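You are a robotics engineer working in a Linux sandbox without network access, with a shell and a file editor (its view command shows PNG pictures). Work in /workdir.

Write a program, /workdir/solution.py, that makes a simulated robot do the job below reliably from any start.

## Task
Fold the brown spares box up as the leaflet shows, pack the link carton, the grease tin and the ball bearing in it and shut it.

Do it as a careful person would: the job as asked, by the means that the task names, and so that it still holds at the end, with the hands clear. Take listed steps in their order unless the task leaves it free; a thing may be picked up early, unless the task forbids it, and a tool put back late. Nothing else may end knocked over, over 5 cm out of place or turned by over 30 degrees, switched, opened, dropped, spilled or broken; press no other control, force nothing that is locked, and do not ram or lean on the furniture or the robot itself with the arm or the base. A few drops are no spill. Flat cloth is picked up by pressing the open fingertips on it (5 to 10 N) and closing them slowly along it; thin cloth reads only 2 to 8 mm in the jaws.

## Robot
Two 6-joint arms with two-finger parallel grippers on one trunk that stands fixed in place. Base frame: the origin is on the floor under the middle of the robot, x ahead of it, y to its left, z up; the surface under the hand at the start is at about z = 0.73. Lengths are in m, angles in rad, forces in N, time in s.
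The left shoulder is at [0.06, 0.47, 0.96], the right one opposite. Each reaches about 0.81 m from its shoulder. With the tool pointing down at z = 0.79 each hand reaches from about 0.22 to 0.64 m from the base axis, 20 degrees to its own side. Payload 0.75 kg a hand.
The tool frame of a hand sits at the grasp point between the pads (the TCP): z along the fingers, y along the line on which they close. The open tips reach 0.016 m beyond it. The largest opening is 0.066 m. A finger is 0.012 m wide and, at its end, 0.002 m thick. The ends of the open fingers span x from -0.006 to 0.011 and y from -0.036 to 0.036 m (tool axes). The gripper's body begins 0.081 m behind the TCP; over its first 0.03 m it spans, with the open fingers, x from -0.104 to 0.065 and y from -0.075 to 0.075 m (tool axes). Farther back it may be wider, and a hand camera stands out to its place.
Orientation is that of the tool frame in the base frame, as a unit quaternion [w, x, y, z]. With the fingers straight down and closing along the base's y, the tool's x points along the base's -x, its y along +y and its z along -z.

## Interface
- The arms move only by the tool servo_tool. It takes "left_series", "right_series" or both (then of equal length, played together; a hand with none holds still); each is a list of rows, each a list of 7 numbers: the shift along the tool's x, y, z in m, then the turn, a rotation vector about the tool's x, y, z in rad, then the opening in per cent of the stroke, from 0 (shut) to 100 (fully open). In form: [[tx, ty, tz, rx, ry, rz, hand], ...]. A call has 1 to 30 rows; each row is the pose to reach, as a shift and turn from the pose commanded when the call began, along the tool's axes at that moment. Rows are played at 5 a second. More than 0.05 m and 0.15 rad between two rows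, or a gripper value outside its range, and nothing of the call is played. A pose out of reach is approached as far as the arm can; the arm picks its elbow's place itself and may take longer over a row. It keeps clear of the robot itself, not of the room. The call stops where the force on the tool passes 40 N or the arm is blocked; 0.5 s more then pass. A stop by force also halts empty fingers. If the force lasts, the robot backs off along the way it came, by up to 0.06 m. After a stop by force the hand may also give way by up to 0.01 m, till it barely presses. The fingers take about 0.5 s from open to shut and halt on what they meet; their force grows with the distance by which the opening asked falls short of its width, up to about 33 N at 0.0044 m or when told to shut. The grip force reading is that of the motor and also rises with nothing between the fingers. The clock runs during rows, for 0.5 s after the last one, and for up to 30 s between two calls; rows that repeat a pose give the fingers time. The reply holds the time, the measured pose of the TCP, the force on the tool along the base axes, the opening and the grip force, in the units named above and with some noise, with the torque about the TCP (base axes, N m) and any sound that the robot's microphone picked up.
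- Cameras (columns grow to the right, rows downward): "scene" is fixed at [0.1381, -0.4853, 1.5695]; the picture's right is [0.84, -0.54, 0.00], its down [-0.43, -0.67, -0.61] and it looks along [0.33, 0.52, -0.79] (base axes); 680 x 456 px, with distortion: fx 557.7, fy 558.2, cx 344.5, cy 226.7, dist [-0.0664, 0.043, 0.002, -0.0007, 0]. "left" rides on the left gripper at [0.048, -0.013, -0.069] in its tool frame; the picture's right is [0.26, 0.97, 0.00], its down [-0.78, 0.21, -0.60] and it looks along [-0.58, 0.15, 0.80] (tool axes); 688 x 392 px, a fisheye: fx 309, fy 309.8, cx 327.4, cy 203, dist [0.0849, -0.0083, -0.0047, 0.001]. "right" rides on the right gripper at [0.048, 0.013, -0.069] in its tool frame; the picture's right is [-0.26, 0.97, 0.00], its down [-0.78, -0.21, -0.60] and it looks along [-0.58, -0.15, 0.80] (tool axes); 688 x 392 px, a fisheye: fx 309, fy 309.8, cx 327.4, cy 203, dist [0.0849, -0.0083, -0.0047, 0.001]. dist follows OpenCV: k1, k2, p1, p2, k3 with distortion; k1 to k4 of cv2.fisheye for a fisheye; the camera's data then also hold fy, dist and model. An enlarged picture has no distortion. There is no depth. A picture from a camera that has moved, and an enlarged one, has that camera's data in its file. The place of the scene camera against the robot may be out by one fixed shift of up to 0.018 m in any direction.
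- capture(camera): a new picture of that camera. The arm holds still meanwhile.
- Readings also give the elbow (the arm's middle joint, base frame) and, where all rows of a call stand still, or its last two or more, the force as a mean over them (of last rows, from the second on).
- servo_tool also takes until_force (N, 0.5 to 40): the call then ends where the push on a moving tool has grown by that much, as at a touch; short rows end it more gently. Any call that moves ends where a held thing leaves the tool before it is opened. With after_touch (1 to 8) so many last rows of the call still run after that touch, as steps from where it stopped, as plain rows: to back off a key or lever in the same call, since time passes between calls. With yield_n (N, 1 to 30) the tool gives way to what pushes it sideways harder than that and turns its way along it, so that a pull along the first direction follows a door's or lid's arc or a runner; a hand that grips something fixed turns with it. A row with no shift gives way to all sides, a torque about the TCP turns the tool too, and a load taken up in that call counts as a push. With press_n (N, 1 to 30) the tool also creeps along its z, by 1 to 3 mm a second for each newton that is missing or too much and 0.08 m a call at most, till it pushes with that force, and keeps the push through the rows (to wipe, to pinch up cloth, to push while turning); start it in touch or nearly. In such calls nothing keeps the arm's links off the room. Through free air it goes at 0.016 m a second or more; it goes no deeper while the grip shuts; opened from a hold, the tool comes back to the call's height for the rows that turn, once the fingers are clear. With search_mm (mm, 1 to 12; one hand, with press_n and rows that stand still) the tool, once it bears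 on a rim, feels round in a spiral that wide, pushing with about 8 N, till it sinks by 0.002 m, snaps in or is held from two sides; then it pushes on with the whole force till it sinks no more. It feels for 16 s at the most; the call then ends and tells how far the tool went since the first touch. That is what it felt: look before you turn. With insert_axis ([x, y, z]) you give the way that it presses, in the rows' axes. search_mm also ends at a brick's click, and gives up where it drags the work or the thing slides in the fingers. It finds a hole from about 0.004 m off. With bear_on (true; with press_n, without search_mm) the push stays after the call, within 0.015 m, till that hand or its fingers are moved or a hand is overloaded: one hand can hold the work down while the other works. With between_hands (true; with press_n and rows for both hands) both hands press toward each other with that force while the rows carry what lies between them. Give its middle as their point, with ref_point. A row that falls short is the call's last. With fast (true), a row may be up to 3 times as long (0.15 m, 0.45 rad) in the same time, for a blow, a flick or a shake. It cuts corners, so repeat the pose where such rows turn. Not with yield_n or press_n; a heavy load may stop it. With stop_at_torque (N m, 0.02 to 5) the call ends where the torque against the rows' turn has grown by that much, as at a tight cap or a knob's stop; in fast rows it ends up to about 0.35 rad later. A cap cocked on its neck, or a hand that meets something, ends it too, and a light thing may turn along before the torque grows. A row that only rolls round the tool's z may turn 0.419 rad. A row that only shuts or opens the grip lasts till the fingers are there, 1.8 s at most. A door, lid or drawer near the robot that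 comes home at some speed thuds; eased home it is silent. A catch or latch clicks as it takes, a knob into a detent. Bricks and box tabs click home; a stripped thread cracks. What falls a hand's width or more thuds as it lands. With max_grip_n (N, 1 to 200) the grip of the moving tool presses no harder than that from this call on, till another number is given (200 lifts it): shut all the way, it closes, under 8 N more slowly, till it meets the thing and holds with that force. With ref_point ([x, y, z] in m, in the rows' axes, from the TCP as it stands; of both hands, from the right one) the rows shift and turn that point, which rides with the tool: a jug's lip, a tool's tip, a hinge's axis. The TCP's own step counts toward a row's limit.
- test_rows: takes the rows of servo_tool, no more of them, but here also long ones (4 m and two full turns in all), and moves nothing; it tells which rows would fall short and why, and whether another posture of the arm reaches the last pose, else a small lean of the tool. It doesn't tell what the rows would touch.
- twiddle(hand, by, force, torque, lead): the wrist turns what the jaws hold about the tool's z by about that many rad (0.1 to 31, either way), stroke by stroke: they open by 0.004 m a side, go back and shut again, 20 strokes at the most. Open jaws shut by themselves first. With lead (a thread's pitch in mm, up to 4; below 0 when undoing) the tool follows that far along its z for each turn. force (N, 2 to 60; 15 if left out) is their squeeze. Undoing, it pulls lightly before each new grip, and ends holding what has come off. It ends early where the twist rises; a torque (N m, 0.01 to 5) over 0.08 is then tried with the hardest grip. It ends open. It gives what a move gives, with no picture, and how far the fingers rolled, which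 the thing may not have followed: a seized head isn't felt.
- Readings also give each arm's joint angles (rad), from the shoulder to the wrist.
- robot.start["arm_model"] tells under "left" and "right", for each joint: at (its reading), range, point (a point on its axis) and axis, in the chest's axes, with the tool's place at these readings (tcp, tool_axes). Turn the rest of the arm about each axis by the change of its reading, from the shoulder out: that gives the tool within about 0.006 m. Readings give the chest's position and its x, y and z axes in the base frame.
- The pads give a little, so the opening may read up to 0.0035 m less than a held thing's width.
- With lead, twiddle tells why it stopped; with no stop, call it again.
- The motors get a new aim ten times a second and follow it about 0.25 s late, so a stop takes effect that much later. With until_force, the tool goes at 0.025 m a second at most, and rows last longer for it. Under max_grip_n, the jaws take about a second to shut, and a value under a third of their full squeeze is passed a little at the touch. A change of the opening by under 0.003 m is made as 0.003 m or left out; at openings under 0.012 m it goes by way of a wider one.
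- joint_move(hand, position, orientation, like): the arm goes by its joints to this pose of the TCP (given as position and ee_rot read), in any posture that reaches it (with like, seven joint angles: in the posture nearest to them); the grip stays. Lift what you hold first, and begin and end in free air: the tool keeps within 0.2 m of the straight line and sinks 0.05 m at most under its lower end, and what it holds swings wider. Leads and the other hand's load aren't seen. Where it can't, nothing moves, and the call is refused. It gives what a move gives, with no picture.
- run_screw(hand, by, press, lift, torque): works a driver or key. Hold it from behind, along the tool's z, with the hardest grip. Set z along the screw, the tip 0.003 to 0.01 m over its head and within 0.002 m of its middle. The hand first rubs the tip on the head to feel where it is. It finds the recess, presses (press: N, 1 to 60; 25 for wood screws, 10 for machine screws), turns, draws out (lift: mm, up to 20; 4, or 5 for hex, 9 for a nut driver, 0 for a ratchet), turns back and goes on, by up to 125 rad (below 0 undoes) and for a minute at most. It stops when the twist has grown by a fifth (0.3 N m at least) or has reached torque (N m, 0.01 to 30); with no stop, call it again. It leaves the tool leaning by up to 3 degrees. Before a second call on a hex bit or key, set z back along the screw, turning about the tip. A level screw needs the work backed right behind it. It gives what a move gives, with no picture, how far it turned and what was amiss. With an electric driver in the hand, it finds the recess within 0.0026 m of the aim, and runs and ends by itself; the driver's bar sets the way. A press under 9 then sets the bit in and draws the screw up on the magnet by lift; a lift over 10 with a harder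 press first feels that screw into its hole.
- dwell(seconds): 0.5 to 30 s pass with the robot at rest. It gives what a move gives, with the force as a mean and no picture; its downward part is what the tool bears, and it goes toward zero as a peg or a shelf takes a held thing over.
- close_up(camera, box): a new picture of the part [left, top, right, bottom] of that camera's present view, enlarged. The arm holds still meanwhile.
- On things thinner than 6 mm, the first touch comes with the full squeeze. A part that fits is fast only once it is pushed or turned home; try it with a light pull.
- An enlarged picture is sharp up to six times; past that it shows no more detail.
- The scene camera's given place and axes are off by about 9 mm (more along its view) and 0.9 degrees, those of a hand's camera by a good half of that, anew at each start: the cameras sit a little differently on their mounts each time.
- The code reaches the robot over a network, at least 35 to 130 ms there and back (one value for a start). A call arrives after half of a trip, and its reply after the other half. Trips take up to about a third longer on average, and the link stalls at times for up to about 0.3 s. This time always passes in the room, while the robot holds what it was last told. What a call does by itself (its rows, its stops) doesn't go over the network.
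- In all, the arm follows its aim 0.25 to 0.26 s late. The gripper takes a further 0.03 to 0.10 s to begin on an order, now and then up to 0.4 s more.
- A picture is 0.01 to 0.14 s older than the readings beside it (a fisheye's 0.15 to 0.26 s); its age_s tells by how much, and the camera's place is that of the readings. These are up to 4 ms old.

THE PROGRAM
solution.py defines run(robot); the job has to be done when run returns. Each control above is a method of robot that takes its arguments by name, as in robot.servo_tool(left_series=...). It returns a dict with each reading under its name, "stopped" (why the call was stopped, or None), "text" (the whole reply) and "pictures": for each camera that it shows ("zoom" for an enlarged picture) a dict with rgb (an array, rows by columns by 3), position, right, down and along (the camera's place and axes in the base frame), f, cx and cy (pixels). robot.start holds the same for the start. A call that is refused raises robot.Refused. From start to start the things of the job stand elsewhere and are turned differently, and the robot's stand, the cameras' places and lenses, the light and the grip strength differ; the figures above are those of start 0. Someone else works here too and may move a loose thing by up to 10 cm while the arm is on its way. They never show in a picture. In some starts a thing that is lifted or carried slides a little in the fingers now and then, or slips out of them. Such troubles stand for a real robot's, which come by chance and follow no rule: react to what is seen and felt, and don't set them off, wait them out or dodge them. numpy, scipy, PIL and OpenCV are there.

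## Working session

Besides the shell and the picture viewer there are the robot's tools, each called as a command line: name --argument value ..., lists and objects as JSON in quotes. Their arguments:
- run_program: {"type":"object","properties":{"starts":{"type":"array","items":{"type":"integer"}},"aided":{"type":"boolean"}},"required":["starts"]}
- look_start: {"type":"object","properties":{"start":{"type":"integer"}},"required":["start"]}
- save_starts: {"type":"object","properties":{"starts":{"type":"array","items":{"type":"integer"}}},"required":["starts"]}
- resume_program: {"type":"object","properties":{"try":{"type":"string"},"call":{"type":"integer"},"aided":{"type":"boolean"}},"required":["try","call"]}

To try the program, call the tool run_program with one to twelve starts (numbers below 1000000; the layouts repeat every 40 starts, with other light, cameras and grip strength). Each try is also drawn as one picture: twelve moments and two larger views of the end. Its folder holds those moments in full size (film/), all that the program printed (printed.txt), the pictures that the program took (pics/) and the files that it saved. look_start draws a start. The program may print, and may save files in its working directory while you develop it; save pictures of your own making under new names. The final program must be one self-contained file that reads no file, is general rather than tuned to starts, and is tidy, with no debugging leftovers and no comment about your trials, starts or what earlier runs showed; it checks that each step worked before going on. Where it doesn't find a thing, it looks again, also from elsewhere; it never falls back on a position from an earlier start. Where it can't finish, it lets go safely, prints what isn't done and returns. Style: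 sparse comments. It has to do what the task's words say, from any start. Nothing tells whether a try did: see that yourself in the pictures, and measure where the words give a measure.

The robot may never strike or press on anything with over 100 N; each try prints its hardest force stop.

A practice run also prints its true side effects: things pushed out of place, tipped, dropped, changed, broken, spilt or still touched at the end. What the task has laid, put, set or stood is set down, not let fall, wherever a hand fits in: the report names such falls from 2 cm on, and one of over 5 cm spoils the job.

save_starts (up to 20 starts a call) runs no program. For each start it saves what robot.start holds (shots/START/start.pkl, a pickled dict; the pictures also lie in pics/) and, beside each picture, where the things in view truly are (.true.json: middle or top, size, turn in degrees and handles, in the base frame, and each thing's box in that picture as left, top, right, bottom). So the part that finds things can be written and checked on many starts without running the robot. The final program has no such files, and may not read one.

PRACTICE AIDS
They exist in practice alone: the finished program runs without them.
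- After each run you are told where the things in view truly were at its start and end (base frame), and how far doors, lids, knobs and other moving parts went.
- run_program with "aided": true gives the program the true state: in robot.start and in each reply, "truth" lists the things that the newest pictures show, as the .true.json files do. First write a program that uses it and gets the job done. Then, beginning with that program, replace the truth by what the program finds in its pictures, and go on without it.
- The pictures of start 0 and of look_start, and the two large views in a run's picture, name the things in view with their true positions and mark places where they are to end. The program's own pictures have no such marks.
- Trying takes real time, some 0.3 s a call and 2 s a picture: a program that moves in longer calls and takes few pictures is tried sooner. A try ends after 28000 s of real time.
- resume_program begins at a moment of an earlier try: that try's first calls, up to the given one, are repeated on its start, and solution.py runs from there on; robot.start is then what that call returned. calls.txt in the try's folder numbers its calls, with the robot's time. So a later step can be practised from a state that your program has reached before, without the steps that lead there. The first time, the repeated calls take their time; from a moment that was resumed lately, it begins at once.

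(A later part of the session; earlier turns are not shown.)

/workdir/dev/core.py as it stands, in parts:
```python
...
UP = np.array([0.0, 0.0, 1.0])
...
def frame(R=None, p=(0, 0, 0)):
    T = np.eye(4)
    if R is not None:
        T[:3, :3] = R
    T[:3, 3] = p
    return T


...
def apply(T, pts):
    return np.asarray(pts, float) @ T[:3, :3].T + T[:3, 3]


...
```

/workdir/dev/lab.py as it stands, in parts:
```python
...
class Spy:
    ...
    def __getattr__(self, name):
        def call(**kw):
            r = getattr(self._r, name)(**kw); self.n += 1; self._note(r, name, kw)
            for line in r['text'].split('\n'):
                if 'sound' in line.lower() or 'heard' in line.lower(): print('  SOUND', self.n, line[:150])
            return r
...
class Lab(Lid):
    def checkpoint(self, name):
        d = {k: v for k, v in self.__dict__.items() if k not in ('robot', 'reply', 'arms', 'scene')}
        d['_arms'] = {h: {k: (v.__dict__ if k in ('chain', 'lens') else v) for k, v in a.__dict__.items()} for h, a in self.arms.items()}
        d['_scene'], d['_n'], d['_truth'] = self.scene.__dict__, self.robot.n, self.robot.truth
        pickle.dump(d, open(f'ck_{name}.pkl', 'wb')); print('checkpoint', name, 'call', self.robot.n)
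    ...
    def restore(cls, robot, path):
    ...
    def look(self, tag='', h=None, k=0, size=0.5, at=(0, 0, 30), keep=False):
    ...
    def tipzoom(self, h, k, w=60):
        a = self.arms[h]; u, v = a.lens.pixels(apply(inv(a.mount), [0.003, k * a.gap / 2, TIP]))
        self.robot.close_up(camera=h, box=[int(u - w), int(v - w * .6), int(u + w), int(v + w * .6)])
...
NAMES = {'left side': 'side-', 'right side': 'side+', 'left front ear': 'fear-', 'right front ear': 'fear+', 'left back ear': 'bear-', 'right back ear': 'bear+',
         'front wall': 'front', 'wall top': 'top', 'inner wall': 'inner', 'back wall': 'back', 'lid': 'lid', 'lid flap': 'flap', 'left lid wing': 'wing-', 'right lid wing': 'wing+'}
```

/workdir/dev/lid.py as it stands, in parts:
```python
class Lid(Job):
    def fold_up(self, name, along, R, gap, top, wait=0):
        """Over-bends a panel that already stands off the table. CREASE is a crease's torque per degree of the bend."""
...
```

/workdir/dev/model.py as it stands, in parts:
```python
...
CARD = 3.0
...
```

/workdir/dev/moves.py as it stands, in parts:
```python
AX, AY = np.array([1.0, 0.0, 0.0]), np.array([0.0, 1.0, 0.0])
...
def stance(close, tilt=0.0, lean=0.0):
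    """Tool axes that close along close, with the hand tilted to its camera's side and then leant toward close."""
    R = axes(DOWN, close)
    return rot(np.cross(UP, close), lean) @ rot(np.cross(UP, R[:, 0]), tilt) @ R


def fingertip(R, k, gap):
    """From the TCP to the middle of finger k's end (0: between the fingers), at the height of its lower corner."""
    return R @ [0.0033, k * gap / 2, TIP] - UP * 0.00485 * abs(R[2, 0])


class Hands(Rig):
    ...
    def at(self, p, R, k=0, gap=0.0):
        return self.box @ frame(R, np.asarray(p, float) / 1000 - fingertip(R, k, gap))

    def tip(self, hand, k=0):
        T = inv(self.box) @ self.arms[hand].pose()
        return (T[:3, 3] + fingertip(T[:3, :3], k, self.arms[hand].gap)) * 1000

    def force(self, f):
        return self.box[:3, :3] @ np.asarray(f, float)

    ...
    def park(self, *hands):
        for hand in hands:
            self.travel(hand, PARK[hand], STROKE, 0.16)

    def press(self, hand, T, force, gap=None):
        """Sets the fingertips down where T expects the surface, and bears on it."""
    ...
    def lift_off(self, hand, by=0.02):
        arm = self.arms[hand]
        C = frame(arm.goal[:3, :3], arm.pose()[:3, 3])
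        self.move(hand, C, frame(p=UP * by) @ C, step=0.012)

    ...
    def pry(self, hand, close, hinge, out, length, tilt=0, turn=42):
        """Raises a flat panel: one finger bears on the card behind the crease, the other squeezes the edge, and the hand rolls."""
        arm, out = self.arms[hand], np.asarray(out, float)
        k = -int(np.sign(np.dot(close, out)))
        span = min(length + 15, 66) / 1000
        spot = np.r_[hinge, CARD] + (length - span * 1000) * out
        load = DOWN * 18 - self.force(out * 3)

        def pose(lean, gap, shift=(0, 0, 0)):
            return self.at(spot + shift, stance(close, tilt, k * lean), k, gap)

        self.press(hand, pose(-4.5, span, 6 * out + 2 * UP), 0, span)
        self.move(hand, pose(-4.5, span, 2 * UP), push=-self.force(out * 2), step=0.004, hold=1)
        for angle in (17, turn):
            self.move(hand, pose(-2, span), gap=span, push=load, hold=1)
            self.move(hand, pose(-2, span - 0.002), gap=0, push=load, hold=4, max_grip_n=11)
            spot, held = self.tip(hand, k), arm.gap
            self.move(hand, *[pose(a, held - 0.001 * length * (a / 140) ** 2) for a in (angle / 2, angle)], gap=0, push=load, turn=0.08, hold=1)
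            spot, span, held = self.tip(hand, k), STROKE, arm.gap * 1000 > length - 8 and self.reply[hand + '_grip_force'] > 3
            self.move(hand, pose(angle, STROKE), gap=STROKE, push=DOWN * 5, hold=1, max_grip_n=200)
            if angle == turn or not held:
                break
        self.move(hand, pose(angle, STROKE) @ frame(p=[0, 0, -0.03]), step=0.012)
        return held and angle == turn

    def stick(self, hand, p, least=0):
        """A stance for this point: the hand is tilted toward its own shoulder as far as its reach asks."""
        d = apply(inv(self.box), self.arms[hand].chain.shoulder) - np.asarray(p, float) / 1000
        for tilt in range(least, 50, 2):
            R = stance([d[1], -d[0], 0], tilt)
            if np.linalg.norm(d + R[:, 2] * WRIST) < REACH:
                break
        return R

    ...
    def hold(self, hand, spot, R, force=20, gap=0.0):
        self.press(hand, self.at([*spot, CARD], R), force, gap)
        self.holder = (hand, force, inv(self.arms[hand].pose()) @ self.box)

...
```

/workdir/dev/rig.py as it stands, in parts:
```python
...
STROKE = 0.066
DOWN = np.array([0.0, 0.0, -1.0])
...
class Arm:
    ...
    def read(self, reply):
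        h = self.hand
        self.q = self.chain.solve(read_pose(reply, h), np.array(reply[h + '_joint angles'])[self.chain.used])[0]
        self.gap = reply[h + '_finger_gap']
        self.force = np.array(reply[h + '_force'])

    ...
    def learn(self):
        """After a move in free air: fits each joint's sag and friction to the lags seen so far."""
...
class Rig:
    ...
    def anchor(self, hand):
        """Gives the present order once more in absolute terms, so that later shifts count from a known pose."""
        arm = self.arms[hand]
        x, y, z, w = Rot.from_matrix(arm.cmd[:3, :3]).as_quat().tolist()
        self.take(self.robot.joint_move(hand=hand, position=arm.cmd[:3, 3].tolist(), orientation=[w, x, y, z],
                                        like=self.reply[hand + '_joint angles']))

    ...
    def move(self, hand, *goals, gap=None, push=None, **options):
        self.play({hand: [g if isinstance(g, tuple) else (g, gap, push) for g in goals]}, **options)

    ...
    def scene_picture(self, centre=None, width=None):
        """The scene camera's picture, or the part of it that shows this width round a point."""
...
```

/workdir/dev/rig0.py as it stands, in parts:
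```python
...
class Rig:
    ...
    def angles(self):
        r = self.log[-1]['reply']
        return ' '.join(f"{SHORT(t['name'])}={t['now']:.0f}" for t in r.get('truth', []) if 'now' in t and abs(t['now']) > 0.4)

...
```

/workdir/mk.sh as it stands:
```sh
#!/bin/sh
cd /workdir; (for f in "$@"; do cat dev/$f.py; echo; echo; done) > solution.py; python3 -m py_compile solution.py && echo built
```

View /workdir/pics/m.png

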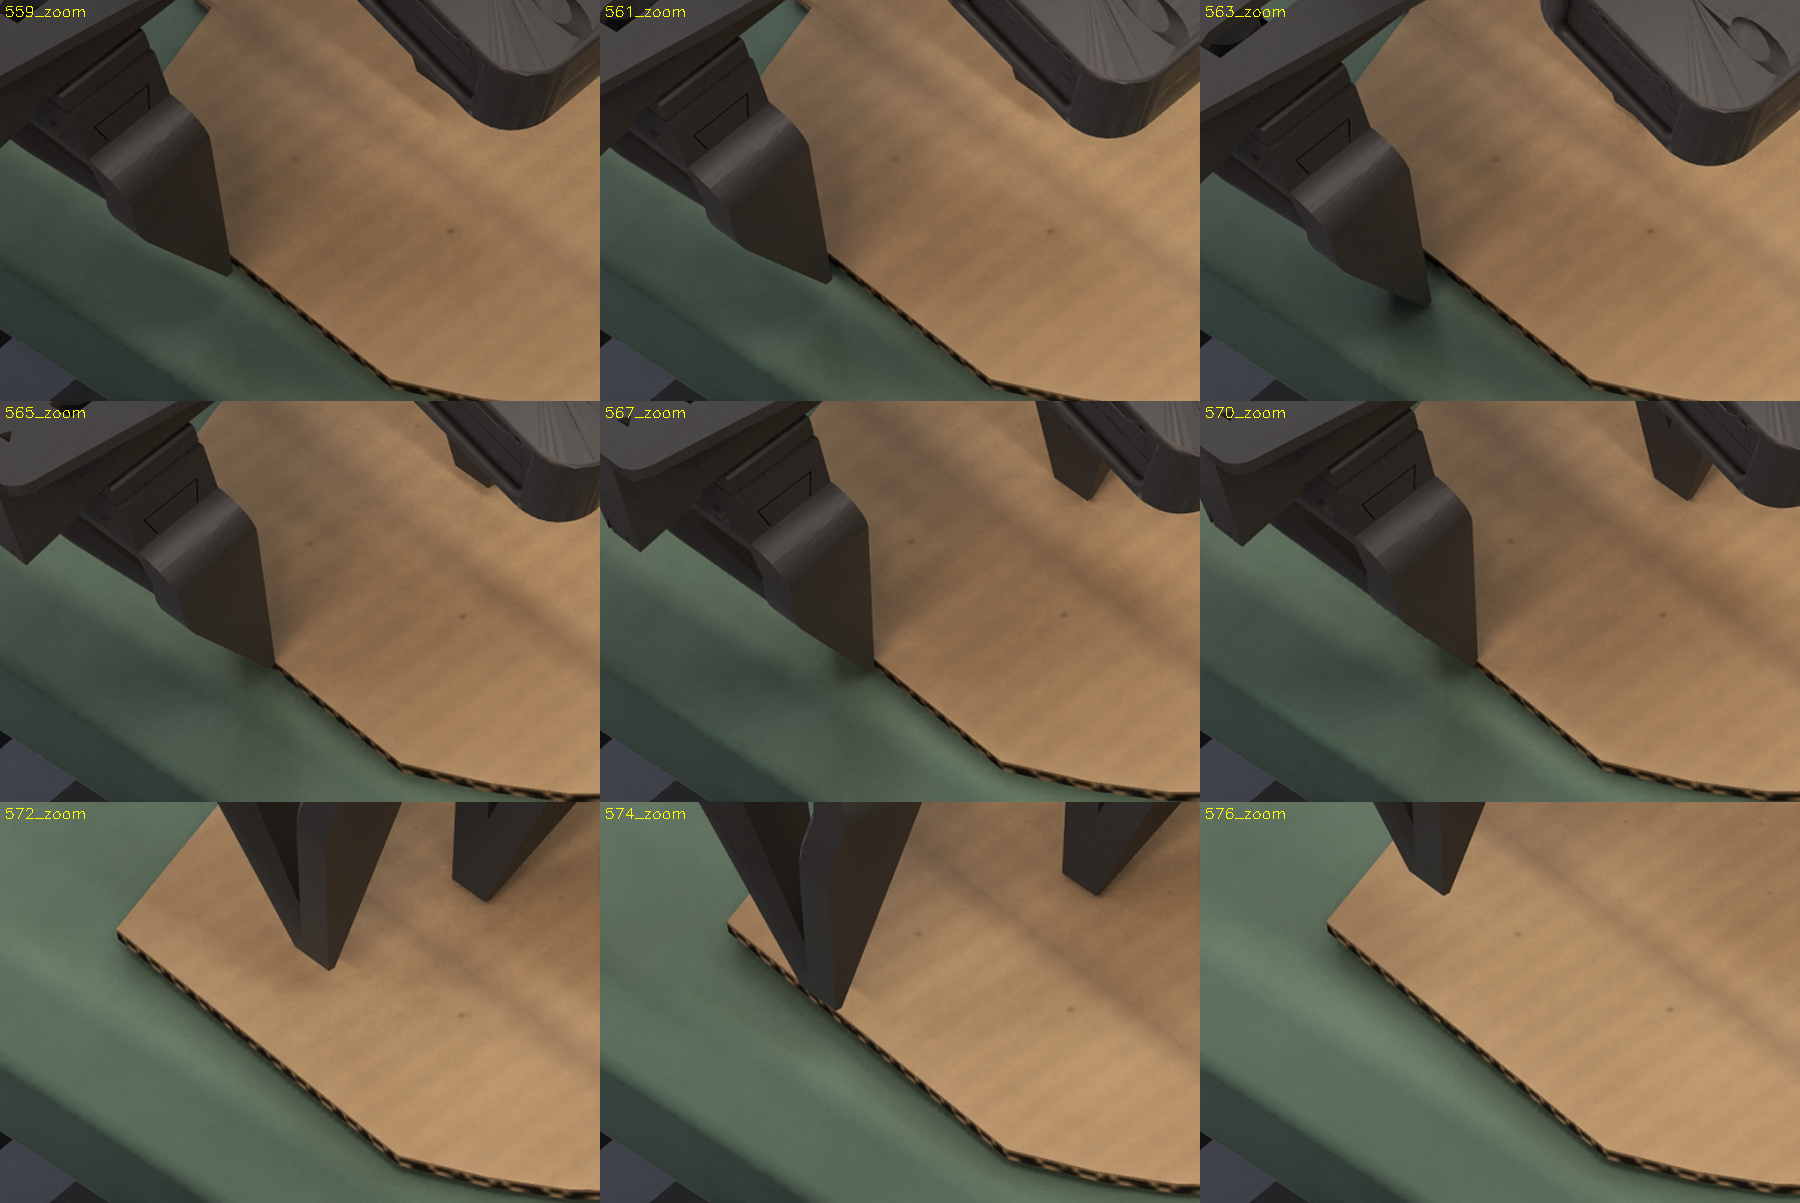

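```bash
cd /workdir && cat > dev/e17.py <<'EOF'
def trial(g, name, close, hinge, out, length, tilt, N, leans, load_z=18, a=15, pics=False):
    hand = 'left'; arm = g.arms[hand]; out = np.asarray(out, float)
    k = -int(np.sign(np.dot(close, out)))
    span = min(length + a, 66) / 1000
    spot = np.r_[hinge, CARD] + (length - span * 1000) * out
    load = DOWN * load_z - g.force(out * 3)
    pose = lambda lean, gap, shift=(0, 0, 0): g.at(spot + shift, stance(close, tilt, k * lean), k, gap)
    def show(tag):
        edge = np.r_[hinge, 3] + out * length
        g.scene_picture(apply(g.box, edge / 1000), 0.06)
        if pics: g.tipzoom(hand, -k, 45)
        t = [x for x in g.robot.seen if 'now' in x and NAMES.get(x['name'][17:]) == name]
        A, B = g.tip(hand, k), g.tip(hand, -k)
        print(f"  {tag} A {A @ out:.1f},{A[2]:.1f} B {B @ out:.1f},{B[2]:.1f} gap {arm.gap * 1000:.1f}/{g.reply['left_grip_force']:.0f} Fz {arm.force[2]:.0f} ->", t and t[0]['now'])
    g.press(hand, pose(-4.5, span, 6 * out + 2 * UP), 0, span)
    g.move(hand, pose(-4.5, span, 2 * UP), step=0.004, hold=1)
    g.move(hand, pose(leans[0], span), gap=span, push=load, hold=1); show('down')
    g.move(hand, pose(leans[0], span - 0.002), gap=0, push=load, hold=4, max_grip_n=N); show('grip')
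    spot, held = g.tip(hand, k), arm.gap
    for l in leans[1:]:
        g.move(hand, pose(l, held - 0.001 * length * (l / 140) ** 2), gap=0, push=load, turn=0.08); show(l)
        if arm.gap < held - 0.008: break
    g.move(hand, pose(l, STROKE), gap=STROKE, push=DOWN * 5, hold=1, max_grip_n=200)
    g.lift_off(hand)
    g.look(name, size=0.3, at=(0, 240, 10))
def run(robot):
    g = Lab.restore(robot, '/workdir/runs/049_start12/ck_pried2.pkl'); g.mute = ('bear', 'side', 'fear', 'top', 'inne', 'fron')
    trial(g, 'wing-', AX, (-77, 235), -AX, 41.6, 0, 11, [-2, 0, 2, 4, 6, 9, 13, 18], pics=True)
    trial(g, 'wing+', AX, (77, 235), AX, 41.6, 0, 6, [-2, 0, 2, 4, 6, 9, 13, 18])
EOF
./mk.sh core model vision kin rig calib moves pack job lid lab e17
```

```text
built
```

resume_program --try "049_start12" --call 487 --aided true

```text
start 12: the program ran to its end; ended at 790 s after 60 calls; force stops 0; side effects: none; picture: runs/051_start12/film.png
truly, at the start (base frame, m): brown spares box middle [0.421, 0.032, 0.731], turned -1.0 degrees; link carton middle [0.562, -0.223, 0.739], turned -148.0 degrees; brown spares box inside top [0.421, 0.034, 0.733], turned -1.0 degrees; grease tin middle [0.316, -0.218, 0.739], turned 109.0 degrees; ball bearing middle [0.461, -0.201, 0.739], turned -28.0 degrees; brown spares box left side middle [0.314, 0.034, 0.731], turned to 0.0 degrees (shut 90.0, open 0.0); brown spares box left back ear middle [0.316, 0.145, 0.731], turned to 0.0 degrees (shut 90.0, open 0.0); brown spares box back wall middle [0.423, 0.144, 0.731], turned to -0.0 degrees (shut 90.0, open 0.0); wheel fork middle [0.404, -0.439, 0.751], turned -88.0 degrees; brown spares box left front ear middle [0.312, -0.078, 0.731], turned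 to -0.0 degrees (shut 90.0, open 0.0); brown spares box left lid wing middle [0.329, 0.255, 0.731], turned to 0.0 degrees (shut 90.0, open 0.0); brown spares box inner wall middle [0.417, -0.136, 0.731], turned to 0.0 degrees (shut 90.0, open 0.0); brown spares box front wall middle [0.418, -0.08, 0.731], turned to -0.0 degrees (shut 90.0, open 0.0); brown spares box lid middle [0.425, 0.25, 0.731], turned to 0.0 degrees (shut 90.0, open 0.0); wheel fork middle [0.274, -0.437, 0.751], turned -92.0 degrees; wheel fork middle [0.404, -0.509, 0.751], turned -93.0 degrees
truly, at the end (base frame, m): brown spares box middle [0.373, -0.122, 0.731], turned -5.0 degrees; link carton middle [0.378, -0.085, 0.742], turned 173.0 degrees; brown spares box inside top [0.374, -0.121, 0.733], turned -5.0 degrees; grease tin middle [0.338, -0.139, 0.742], turned 102.0 degrees; ball bearing middle [0.408, -0.145, 0.742], turned -34.0 degrees; brown spares box right lid wing middle [0.491, 0.089, 0.732], turned to 1.1 degrees (shut 90.0, open 0.0); brown spares box lid middle [0.394, 0.095, 0.731], turned to 0.0 degrees (shut 90.0, open 0.0); brown spares box lid flap middle [0.404, 0.194, 0.741], turned to 28.7 degrees (shut 90.0, open 0.0); brown spares box right back ear middle [0.437, -0.036, 0.756], turned to 72.2 degrees (shut 90.0, open 0.0); brown spares box back wall middle [0.384, -0.011, 0.731], turned to -0.0 degrees (shut 90.0, open 0.0); box leaflet middle [0.654, 0.125, 0.873], turned -92.0 degrees; brown spares box left lid wing middle [0.299, 0.107, 0.735], turned to 9.1 degrees (shut 90.0, open 0.0); brown spares box left back ear middle [0.327, -0.023, 0.756], turned to 65.4 degrees (shut 90.0, open 0.0); brown spares box right side middle [0.455, -0.13, 0.757],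 turned to 90.0 degrees (shut 90.0, open 0.0); wheel fork middle [0.274, -0.511, 0.751], turned -87.0 degrees; wheel fork middle [0.274, -0.437, 0.751], turned -92.0 degrees
truly, parts that move: brown spares box left side turns from 90 (shut) to 0 (open) degrees: 0 at the start, 0 to 90 on the way, 90 at the end; brown spares box left back ear turns from 90 (shut) to 0 (open) degrees: 0 at the start, 0 to 65.4 on the way, 65.4 at the end; brown spares box back wall turns from 90 (shut) to 0 (open) degrees: -0 at the start, -0 to -0 on the way, -0 at the end; brown spares box left front ear turns from 90 (shut) to 0 (open) degrees: -0 at the start, -0 to -0 on the way, -0 at the end; brown spares box left lid wing turns from 90 (shut) to 0 (open) degrees: 0 at the start, 0 to 28.3 on the way, 9.1 at the end; brown spares box inner wall turns from 90 (shut) to 0 (open) degrees: 0 at the start, 0 to 0 on the way, 0 at the end; brown spares box front wall turns from 90 (shut) to 0 (open) degrees: -0 at the start, -0 to -0 on the way, -0 at the end; brown spares box lid turns from 90 (shut) to 0 (open) degrees: 0 at the start, 0 to 0 on the way, 0 at the end
  down A 59.9,3.3 B 116.6,1.0 gap 56.7/0 Fz 23 -> 0.5
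  grip A 59.9,3.3 B 116.2,1.0 gap 56.3/9 Fz 22 -> 0.5
  0 A 60.1,3.1 B 116.4,3.4 gap 56.3/9 Fz 20 -> 4.2
  2 A 59.8,3.1 B 115.8,5.1 gap 56.1/9 Fz 22 -> 6.8
  4 A 59.8,3.3 B 115.6,7.4 gap 55.9/8 Fz 22 -> 9.5
  6 A 59.8,3.2 B 115.1,9.4 gap 55.6/10 Fz 21 -> 12.3
  9 A 59.7,3.3 B 114.4,11.9 gap 55.4/9 Fz 20 -> 16.1
  13 A 59.9,3.4 B 113.5,15.8 gap 55.0/9 Fz 19 -> 21.5
  18 A 59.8,3.6 B 111.5,20.6 gap 54.4/8 Fz 19 -> 28.3
wing-  | flap=29 wing-=9 ????? | off [ 1. -1.] -1 
  down A 64.3,3.6 B 121.2,1.7 gap 56.9/0 Fz 20 -> 0.8
  grip A 64.1,3.5 B 118.7,1.5 gap 54.6/7 Fz 22 -> 1.0
  0 A 64.1,3.5 B 118.7,3.2 gap 54.6/7 Fz 24 -> 3.2
  2 A 64.1,3.5 B 118.6,4.7 gap 54.6/7 Fz 24 -> 5.4
  4 A 63.9,3.1 B 118.2,6.7 gap 54.4/6 Fz 25 -> 8.6
  6 A 64.1,3.5 B 118.0,8.8 gap 54.2/6 Fz 25 -> 11.1
  9 A 63.8,3.7 B 117.2,11.6 gap 54.0/5 Fz 25 -> 14.7
  13 A 65.9,3.4 B 92.8,8.9 gap 27.5/1 Fz 28 -> 1.1
wing+  | flap=29 wing-=9 ?????? | off [-1. -1.] 1
```

```bash
cd /workdir && python3 mont.py 051 1:19 4 450
```

```text
(no output)
```

View /workdir/pics/m.png

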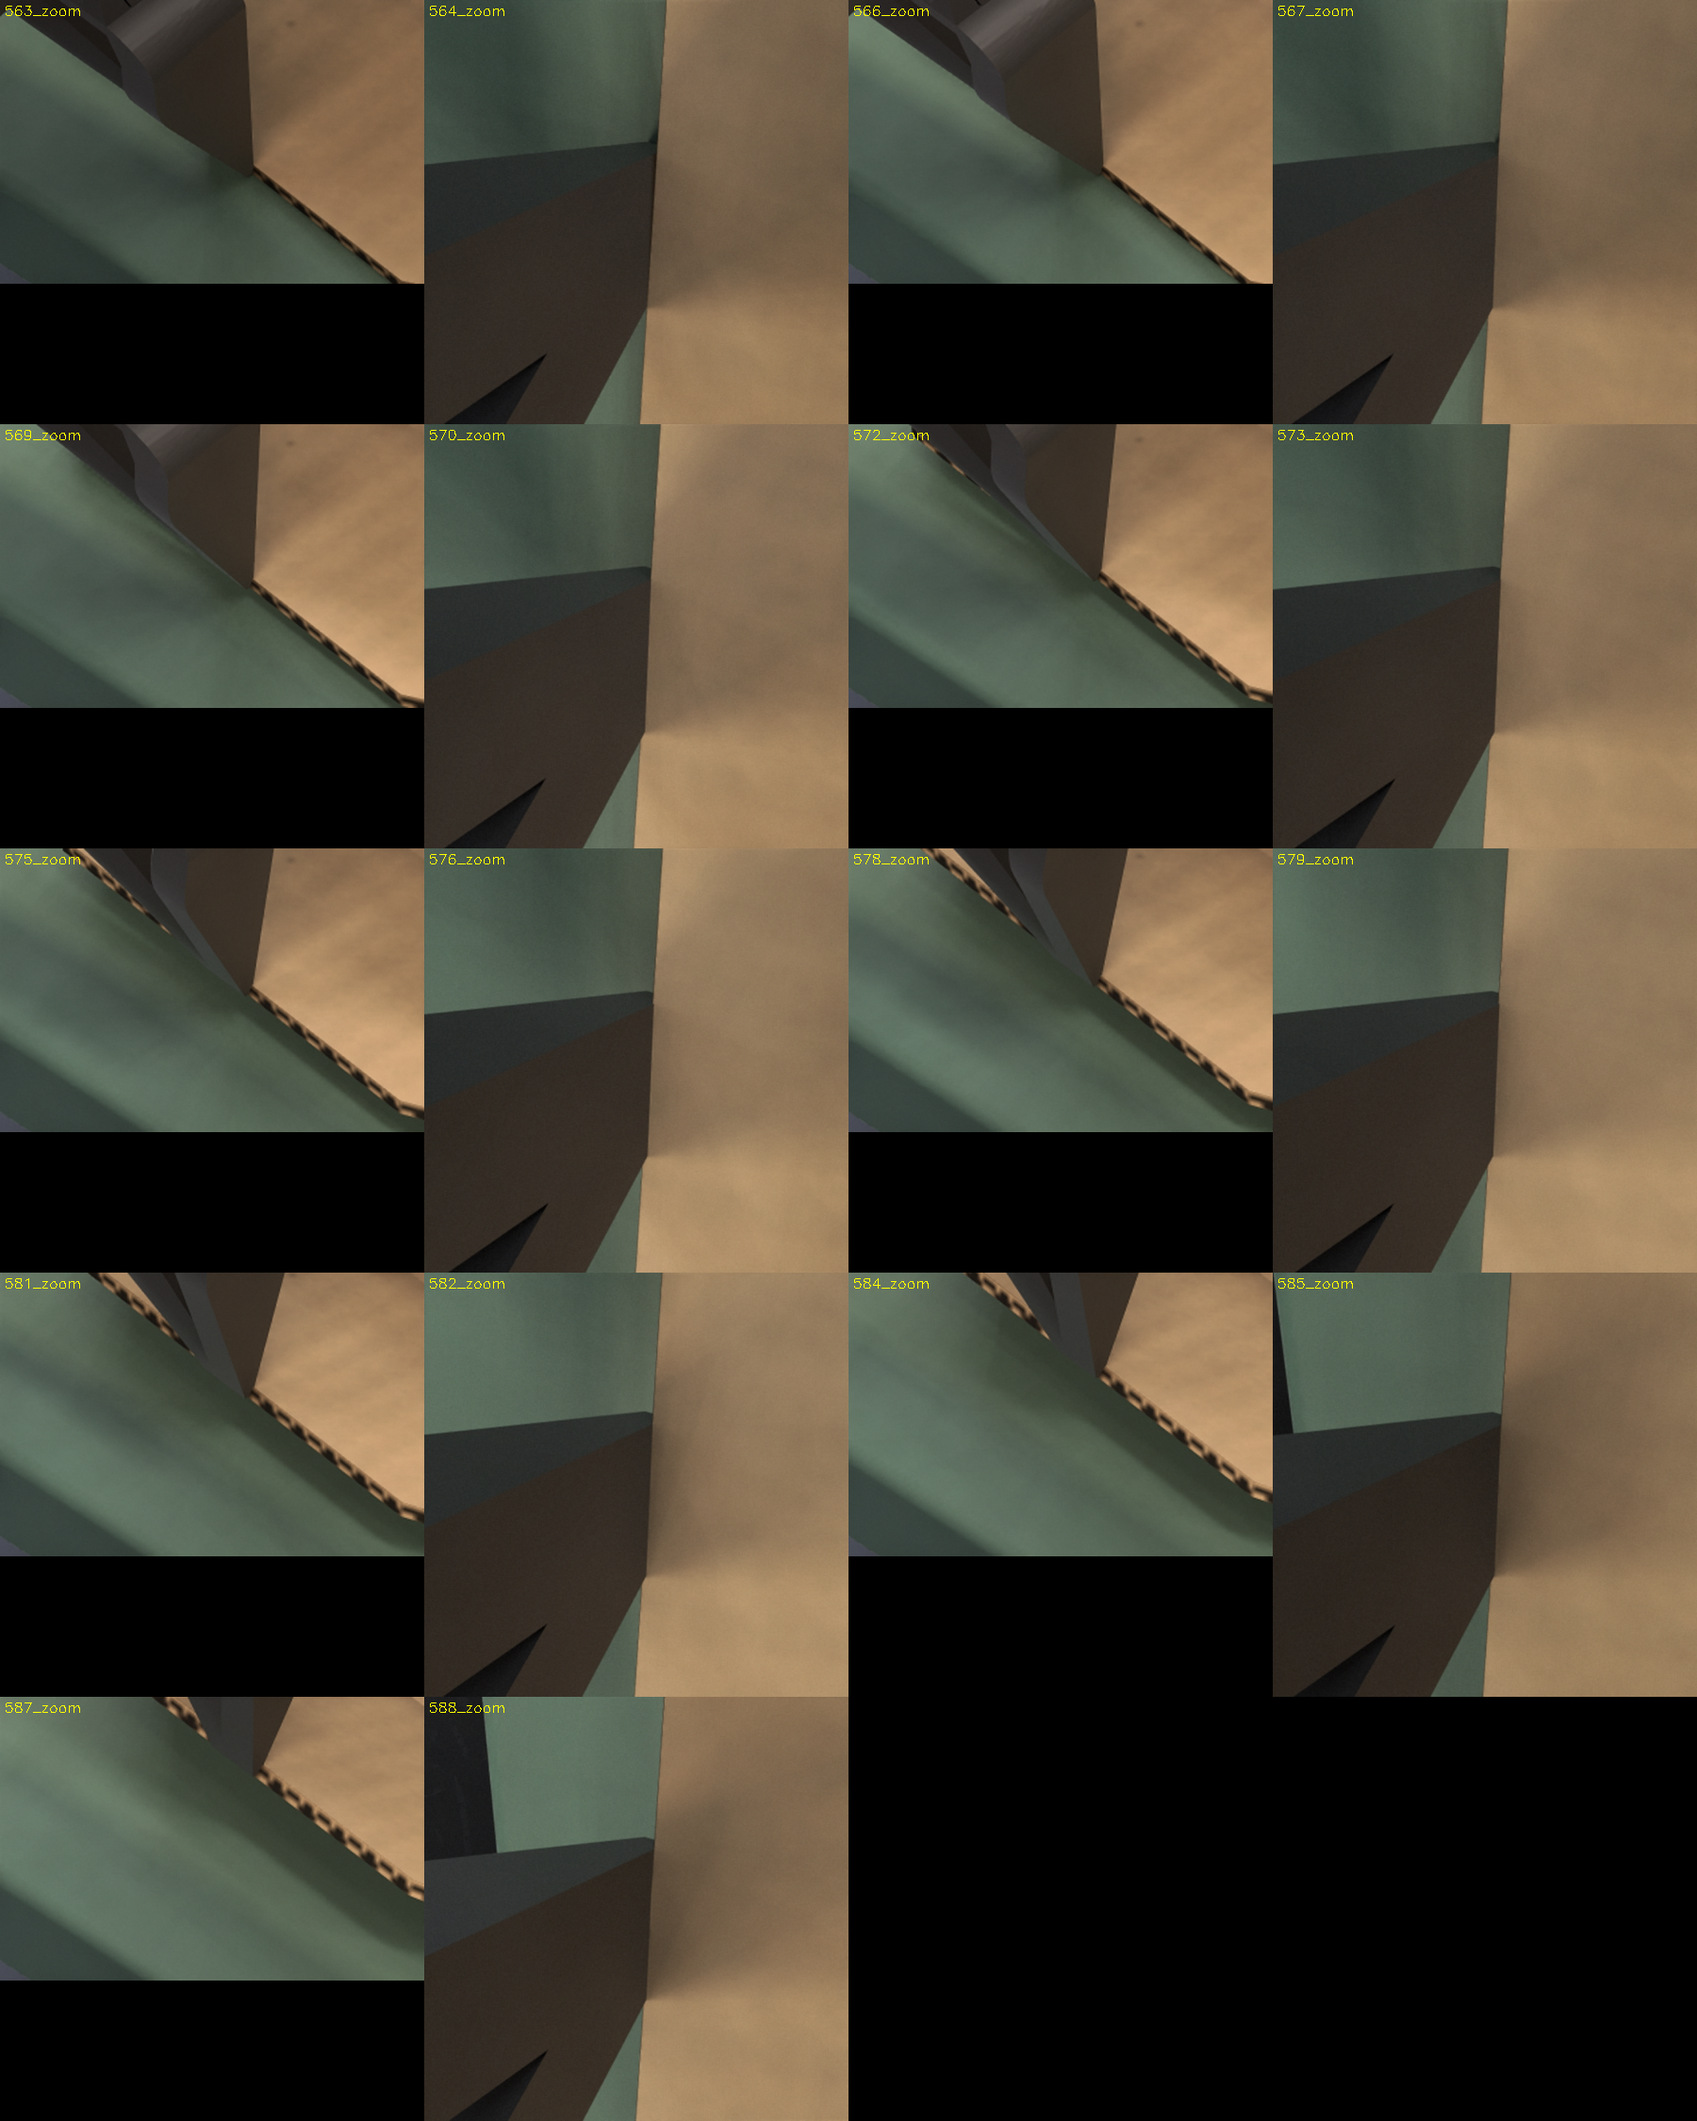

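```bash
cd /workdir && python3 - <<'EOF'
s=open('dev/moves.py').read()
old=s[s.index("        self.press(hand, pose(-4.5, span, 6 * out"):s.index("    def stick(")]
new='''        self.press(hand, pose(-4.5, span, 6 * out + 2 * UP), 0, span)
        self.move(hand, pose(-4.5, span, 2 * UP), step=0.003, hold=1)
        self.move(hand, pose(-2.2, span), gap=span, push=load, hold=1)
        self.move(hand, pose(-2.2, span - 0.002), gap=0, push=load, hold=4, max_grip_n=12)
        spot, held = self.tip(hand, k), arm.gap
        for leans, pace in (((4, 10, 16), 0.015), ((25, 34, turn), 0.035)):
            if arm.gap * 1000 < length + 3:
                break
            self.move(hand, *[pose(a, held - 0.001 * length * (a / 140) ** 2) for a in leans], gap=0, push=load, turn=pace)
        R = arm.goal[:3, :3]
        T = frame(R, apply(self.box, self.tip(hand, k) / 1000) - fingertip(R, k, STROKE))
        self.move(hand, T, gap=STROKE, push=DOWN * 5, hold=1, max_grip_n=200)
        self.move(hand, T @ frame(p=[0, 0, -0.03]), step=0.012)

'''
s=s.replace(old,new)
open('dev/moves.py','w').write(s)
EOF
cat > dev/e17.py <<'EOF'
def run(robot):
    g = Lab.restore(robot, '/workdir/runs/049_start12/ck_pried2.pkl'); g.mute = ('bear', 'side', 'fear', 'top', 'inne', 'fron')
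    see = lambda t, **k: g.look(t, size=0.3, at=(0, 240, 10), **k)
    for name, close, hinge, out, length, tilt in (('wing+', AX, (77, 235), AX, 41.6, 0), ('wing-', AX, (-77, 235), -AX, 41.6, 0)):
        for i in range(3):
            g.pry('left', close, hinge, out, length, tilt)
            see(f'{name}')
            if g.angles[name] > 20: break
    g.park('left')
    g.checkpoint('pried3')
    for s, n in ((1, 'wing+'), (-1, 'wing-')):
        g.hold('right', (-22 if s > 0 else 34, 173), stance(AX, -22), 20, 0.045)
        g.fold_up(n, 254, stance(AX, 20 if s > 0 else 10, 7 * s), STROKE, 160, 3)
        g.park('left'); g.lift_off('right'); see(n)
    g.checkpoint('wings')
EOF
./mk.sh core model vision kin rig calib moves pack job lid lab e17
```

```text
built
```

resume_program --try "049_start12" --call 487 --aided true

```text
start 12: the program ran to its end; ended at 883 s after 67 calls; force stops 0; side effects: none; picture: runs/052_start12/film.png
truly, at the start (base frame, m): brown spares box middle [0.421, 0.032, 0.731], turned -1.0 degrees; link carton middle [0.562, -0.223, 0.739], turned -148.0 degrees; brown spares box inside top [0.421, 0.034, 0.733], turned -1.0 degrees; grease tin middle [0.316, -0.218, 0.739], turned 109.0 degrees; ball bearing middle [0.461, -0.201, 0.739], turned -28.0 degrees; brown spares box left side middle [0.314, 0.034, 0.731], turned to 0.0 degrees (shut 90.0, open 0.0); brown spares box left back ear middle [0.316, 0.145, 0.731], turned to 0.0 degrees (shut 90.0, open 0.0); brown spares box back wall middle [0.423, 0.144, 0.731], turned to -0.0 degrees (shut 90.0, open 0.0); wheel fork middle [0.404, -0.439, 0.751], turned -88.0 degrees; brown spares box left front ear middle [0.312, -0.078, 0.731], turned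 to -0.0 degrees (shut 90.0, open 0.0); brown spares box left lid wing middle [0.329, 0.255, 0.731], turned to 0.0 degrees (shut 90.0, open 0.0); brown spares box inner wall middle [0.417, -0.136, 0.731], turned to 0.0 degrees (shut 90.0, open 0.0); brown spares box front wall middle [0.418, -0.08, 0.731], turned to -0.0 degrees (shut 90.0, open 0.0); brown spares box lid middle [0.425, 0.25, 0.731], turned to 0.0 degrees (shut 90.0, open 0.0); wheel fork middle [0.274, -0.437, 0.751], turned -92.0 degrees; wheel fork middle [0.404, -0.509, 0.751], turned -93.0 degrees
truly, at the end (base frame, m): brown spares box middle [0.372, -0.119, 0.731], turned -4.0 degrees; link carton middle [0.377, -0.082, 0.742], turned 173.0 degrees; brown spares box inside top [0.372, -0.118, 0.733], turned -4.0 degrees; grease tin middle [0.338, -0.137, 0.742], turned 103.0 degrees; ball bearing middle [0.407, -0.14, 0.742], turned -32.0 degrees; brown spares box back wall middle [0.38, -0.008, 0.731], turned to -0.0 degrees (shut 90.0, open 0.0); brown spares box lid middle [0.387, 0.098, 0.731], turned to 0.0 degrees (shut 90.0, open 0.0); brown spares box right back ear middle [0.433, -0.032, 0.756], turned to 72.1 degrees (shut 90.0, open 0.0); brown spares box right lid wing middle [0.461, 0.096, 0.751], turned to 100.0 degrees (shut 90.0, open 0.0); brown spares box left back ear middle [0.323, -0.021, 0.756], turned to 65.4 degrees (shut 90.0, open 0.0); brown spares box left lid wing middle [0.293, 0.108, 0.738], turned to 20.9 degrees (shut 90.0, open 0.0); brown spares box lid flap middle [0.394, 0.198, 0.741], turned to 28.6 degrees (shut 90.0, open 0.0); brown spares box right side middle [0.453, -0.125, 0.757], turned to 90.0 degrees (shut 90.0, open 0.0); brown spares box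 left side middle [0.29, -0.113, 0.757], turned to 90.0 degrees (shut 90.0, open 0.0); brown spares box inner wall middle [0.366, -0.199, 0.757], turned to 90.6 degrees (shut 90.0, open 0.0); brown spares box right front ear middle [0.418, -0.206, 0.757], turned to 89.6 degrees (shut 90.0, open 0.0)
truly, parts that move: brown spares box left side turns from 90 (shut) to 0 (open) degrees: 0 at the start, 0 to 90 on the way, 90 at the end; brown spares box left back ear turns from 90 (shut) to 0 (open) degrees: 0 at the start, 0 to 65.4 on the way, 65.4 at the end; brown spares box back wall turns from 90 (shut) to 0 (open) degrees: -0 at the start, -0 to -0 on the way, -0 at the end; brown spares box left front ear turns from 90 (shut) to 0 (open) degrees: -0 at the start, -0 to -0 on the way, -0 at the end; brown spares box left lid wing turns from 90 (shut) to 0 (open) degrees: 0 at the start, 0 to 54.5 on the way, 20.9 at the end; brown spares box inner wall turns from 90 (shut) to 0 (open) degrees: 0 at the start, 0 to 90.6 on the way, 90.6 at the end; brown spares box front wall turns from 90 (shut) to 0 (open) degrees: -0 at the start, -0 to 89.4 on the way, 89.4 at the end; brown spares box lid turns from 90 (shut) to 0 (open) degrees: 0 at the start, 0 to 0.1 on the way, 0 at the end
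wing+  | flap=29 wing+=16 ?????? | off [-1.  1.] 0 
wing+  | flap=29 wing+=31 ?????? | off [-3.  2.] 3 
wing-  | flap=29 wing+=31 wing-=21 ????? | off [ 3. -3.] -2 
checkpoint pried3 call 525
top tip [ 41.5 253.3   8.2] F [ 2.2  1.5 16.6] gap 65 | flap=29 wing+=172 wing-=21 ???? | off [-1. -1.] 0 
wing+  | flap=29 wing+=100 wing-=21 ??? | off [-1. -0.] 0 
top tip [-39.8 260.5  76. ] F [-1.9  2.3  1.2] gap 66 | flap=29 wing+=100 wing-=21 ??? | off [0. 0.] 0 
wing-  | flap=29 wing+=100 wing-=21 ??? | off [0. 1.] 0 
checkpoint wings call 554
```

```bash
cd /workdir && python3 mont.py 052 -5: 3 600; tail -n 18 runs/052_start12/calls.txt
```

```text
537 850.4 s servo_tool
538 852.1 s servo_tool
539 852.2 s close_up
540 854.4 s servo_tool
541 855.1 s servo_tool
542 855.9 s servo_tool
543 856.6 s servo_tool
544 857.8 s servo_tool
545 859.3 s servo_tool
546 863.7 s servo_tool
547 868.0 s servo_tool
548 870.4 s servo_tool
549 874.0 s dwell
550 874.0 s close_up
551 876.0 s servo_tool
552 881.0 s servo_tool
553 882.8 s servo_tool
554 882.8 s close_up
```

View /workdir/pics/m.png

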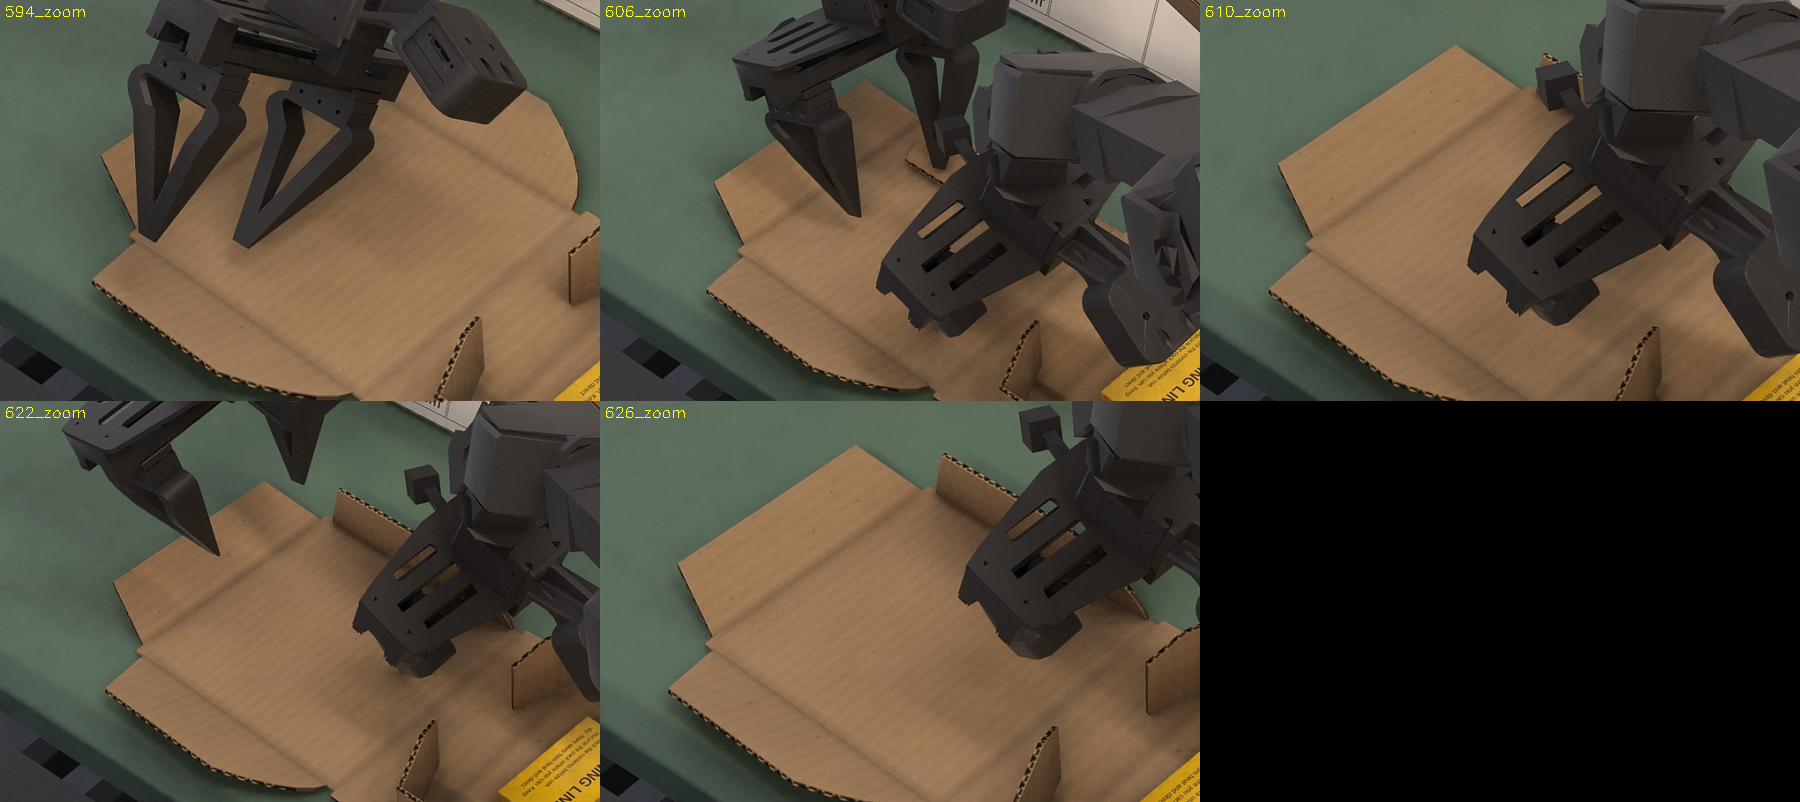

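```bash
cd /workdir && python3 - <<'EOF'
s=open('dev/lab.py').read()
s=s.replace("""                if 'sound' in line.lower() or 'heard' in line.lower(): print('  SOUND', self.n, line[:150])""",
"""                if line and not re.match(r'(time|left_|right_|chest|.*picture|.*\\.png)', line): print('  TEXT', self.n, line[:260])""")
open('dev/lab.py','w').write(s)
EOF
cat > dev/e17.py <<'EOF'
def run(robot):
    g = Lab.restore(robot, '/workdir/runs/052_start12/ck_wings.pkl'); g.mute = ('bear', 'side', 'fear', 'top', 'inne', 'fron')
    see = lambda t, **k: g.look(t, size=0.3, at=(0, 240, 10), **k)
    print(g.arms['left'].pose()[:3, 3], g.arms['left'].trim, g.arms['left'].play)
    a = g.arms['left']; a.lags.pop(); a.lags.pop(); a.lags = [l for l in a.lags if np.abs(l[1]).max() < 0.05]; g.anchor('left'); a.learn(); print(a.trim)
    for s, n in ((-1, 'wing-'),):
        g.hold('right', (-22 if s > 0 else 34, 173), stance(AX, -22), 20, 0.045)
        g.trace = 'l'
        g.fold_up(n, 254, stance(AX, 20 if s > 0 else 10, 7 * s), STROKE, 155, 0)
        g.park('left'); g.lift_off('right'); see(n)
    g.checkpoint('wings')
EOF
./mk.sh core model vision kin rig calib moves pack job lid lab e17
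```

```text
built
```

resume_program --try "052_start12" --call 554 --aided true

```text
start 12: the program ran to its end; ended at 910 s after 15 calls; force stops 0; side effects: none; picture: runs/053_start12/film.png
truly, at the start (base frame, m): brown spares box middle [0.421, 0.032, 0.731], turned -1.0 degrees; link carton middle [0.562, -0.223, 0.739], turned -148.0 degrees; brown spares box inside top [0.421, 0.034, 0.733], turned -1.0 degrees; grease tin middle [0.316, -0.218, 0.739], turned 109.0 degrees; ball bearing middle [0.461, -0.201, 0.739], turned -28.0 degrees; brown spares box left side middle [0.314, 0.034, 0.731], turned to 0.0 degrees (shut 90.0, open 0.0); brown spares box left back ear middle [0.316, 0.145, 0.731], turned to 0.0 degrees (shut 90.0, open 0.0); brown spares box back wall middle [0.423, 0.144, 0.731], turned to -0.0 degrees (shut 90.0, open 0.0); wheel fork middle [0.404, -0.439, 0.751], turned -88.0 degrees; brown spares box left front ear middle [0.312, -0.078, 0.731], turned to -0.0 degrees (shut 90.0, open 0.0); brown spares box left lid wing middle [0.329, 0.255, 0.731], turned to 0.0 degrees (shut 90.0, open 0.0); brown spares box inner wall middle [0.417, -0.136, 0.731], turned to 0.0 degrees (shut 90.0, open 0.0); brown spares box front wall middle [0.418, -0.08, 0.731], turned to -0.0 degrees (shut 90.0, open 0.0); brown spares box lid middle [0.425, 0.25, 0.731], turned to 0.0 degrees (shut 90.0, open 0.0); wheel fork middle [0.274, -0.437, 0.751], turned -92.0 degrees; wheel fork middle [0.404, -0.509, 0.751], turned -93.0 degrees
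truly, at the end (base frame, m): brown spares box middle [0.372, -0.119, 0.731], turned -4.0 degrees; link carton middle [0.377, -0.082, 0.742], turned 173.0 degrees; brown spares box inside top [0.372, -0.118, 0.733], turned -4.0 degrees; grease tin middle [0.338, -0.137, 0.742], turned 103.0 degrees; ball bearing middle [0.407, -0.14, 0.742], turned -32.0 degrees; brown spares box back wall middle [0.38, -0.008, 0.731], turned to -0.0 degrees (shut 90.0, open 0.0); brown spares box lid middle [0.387, 0.098, 0.731], turned to 0.0 degrees (shut 90.0, open 0.0); brown spares box right back ear middle [0.433, -0.032, 0.756], turned to 72.1 degrees (shut 90.0, open 0.0); brown spares box right lid wing middle [0.461, 0.096, 0.751], turned to 100.0 degrees (shut 90.0, open 0.0); brown spares box left back ear middle [0.323, -0.021, 0.756], turned to 65.4 degrees (shut 90.0, open 0.0); brown spares box left lid wing middle [0.293, 0.109, 0.738], turned to 20.9 degrees (shut 90.0, open 0.0); brown spares box lid flap middle [0.395, 0.198, 0.741], turned to 28.6 degrees (shut 90.0, open 0.0); brown spares box right side middle [0.453, -0.125, 0.757], turned to 90.0 degrees (shut 90.0, open 0.0); brown spares box left side middle [0.29, -0.113, 0.757], turned to 90.0 degrees (shut 90.0, open 0.0); brown spares box inner wall middle [0.366, -0.199, 0.757], turned to 90.6 degrees (shut 90.0, open 0.0); brown spares box right front ear middle [0.418, -0.206, 0.757], turned to 89.6 degrees (shut 90.0, open 0.0)
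truly, parts that move: brown spares box left side turns from 90 (shut) to 0 (open) degrees: 0 at the start, 0 to 90 on the way, 90 at the end; brown spares box left back ear turns from 90 (shut) to 0 (open) degrees: 0 at the start, 0 to 65.4 on the way, 65.4 at the end; brown spares box back wall turns from 90 (shut) to 0 (open) degrees: -0 at the start, -0 to -0 on the way, -0 at the end; brown spares box left front ear turns from 90 (shut) to 0 (open) degrees: -0 at the start, -0 to -0 on the way, -0 at the end; brown spares box left lid wing turns from 90 (shut) to 0 (open) degrees: 0 at the start, 0 to 54.5 on the way, 20.9 at the end; brown spares box inner wall turns from 90 (shut) to 0 (open) degrees: 0 at the start, 0 to 90.6 on the way, 90.6 at the end; brown spares box front wall turns from 90 (shut) to 0 (open) degrees: -0 at the start, -0 to 89.4 on the way, 89.4 at the end; brown spares box lid turns from 90 (shut) to 0 (open) degrees: 0 at the start, 0 to 0.1 on the way, 0 at the end
[0.26848061 0.51828143 1.07003514] [ 0.00346654  0.00526497  0.00679554 -0.00061207 -0.02763549  0.00297101] [ 0.00204001  0.00999685 -0.00439127  0.00672618 -0.01297188  0.00519451]
[ 0.00302222 -0.00148568 -0.00773531  0.00105591  0.00180013  0.00133043]
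  TEXT 556 right joints allow a turn about the tool's z of: [0.524, -5.411]
  TEXT 557 right joints allow a turn about the tool's z of: [0.524, -5.411]
  TEXT 558 right joints allow a turn about the tool's z of: [0.524, -5.411]
  TEXT 559 right joints allow a turn about the tool's z of: [0.524, -5.411]
  TEXT 560 right joints allow a turn about the tool's z of: [0.524, -5.411]
  TEXT 561 right joints allow a turn about the tool's z of: [0.524, -5.411]
  TEXT 562 left hand out of reach, approached as far as the arm can: row 19 (row 19: the arm would meet the robot's body; short by 0.03 m and 0.017 rad)
  TEXT 562 left joints allow a turn about the tool's z of: [2.443, 0.0]
  TEXT 563 left joints allow a turn about the tool's z of: [2.094, -3.84]
  TEXT 563 right joints allow a turn about the tool's z of: [0.524, -5.411]
   563l -61.6,253.5,107.6 / 3.4,253.8,115.6 g65.5/0 F-2,2,1 d6,-1,76 r-0.1,0.1,-0.2
  TEXT 564 left joints allow a turn about the tool's z of: [2.094, -4.014]
  TEXT 564 right joints allow a turn about the tool's z of: [0.524, -5.411]
   564l -41.0,260.0,82.0 / 24.1,261.3,89.5 g65.5/0 F-3,2,2 d9,6,66 r0.3,0.4,-1.1
  TEXT 565 3.30 times; it has an f, cx and cy of its own
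top tip [-41.  260.1  82. ] F [-2.6  1.5  1.7] gap 66 | flap=29 wing+=100 wing-=21 ??? | off [ 1. -1.] 0 
  TEXT 566 left joints allow a turn about the tool's z of: [2.094, -3.84]
  TEXT 566 right joints allow a turn about the tool's z of: [0.524, -5.411]
   566l -86.8,249.6,103.9 / -21.8,249.4,112.1 g65.5/0 F3,-2,-1 d3,-5,75 r-0.1,-0.2,0.2
  TEXT 567 left joints allow a turn about the tool's z of: [2.793, -3.316]
  TEXT 568 right joints allow a turn about the tool's z of: [0.524, -5.411]
  TEXT 569 3.87 times; it has an f, cx and cy of its own
wing-  | flap=29 wing+=100 wing-=21 ??? | off [ 0. -0.] 0 
checkpoint wings call 569
```

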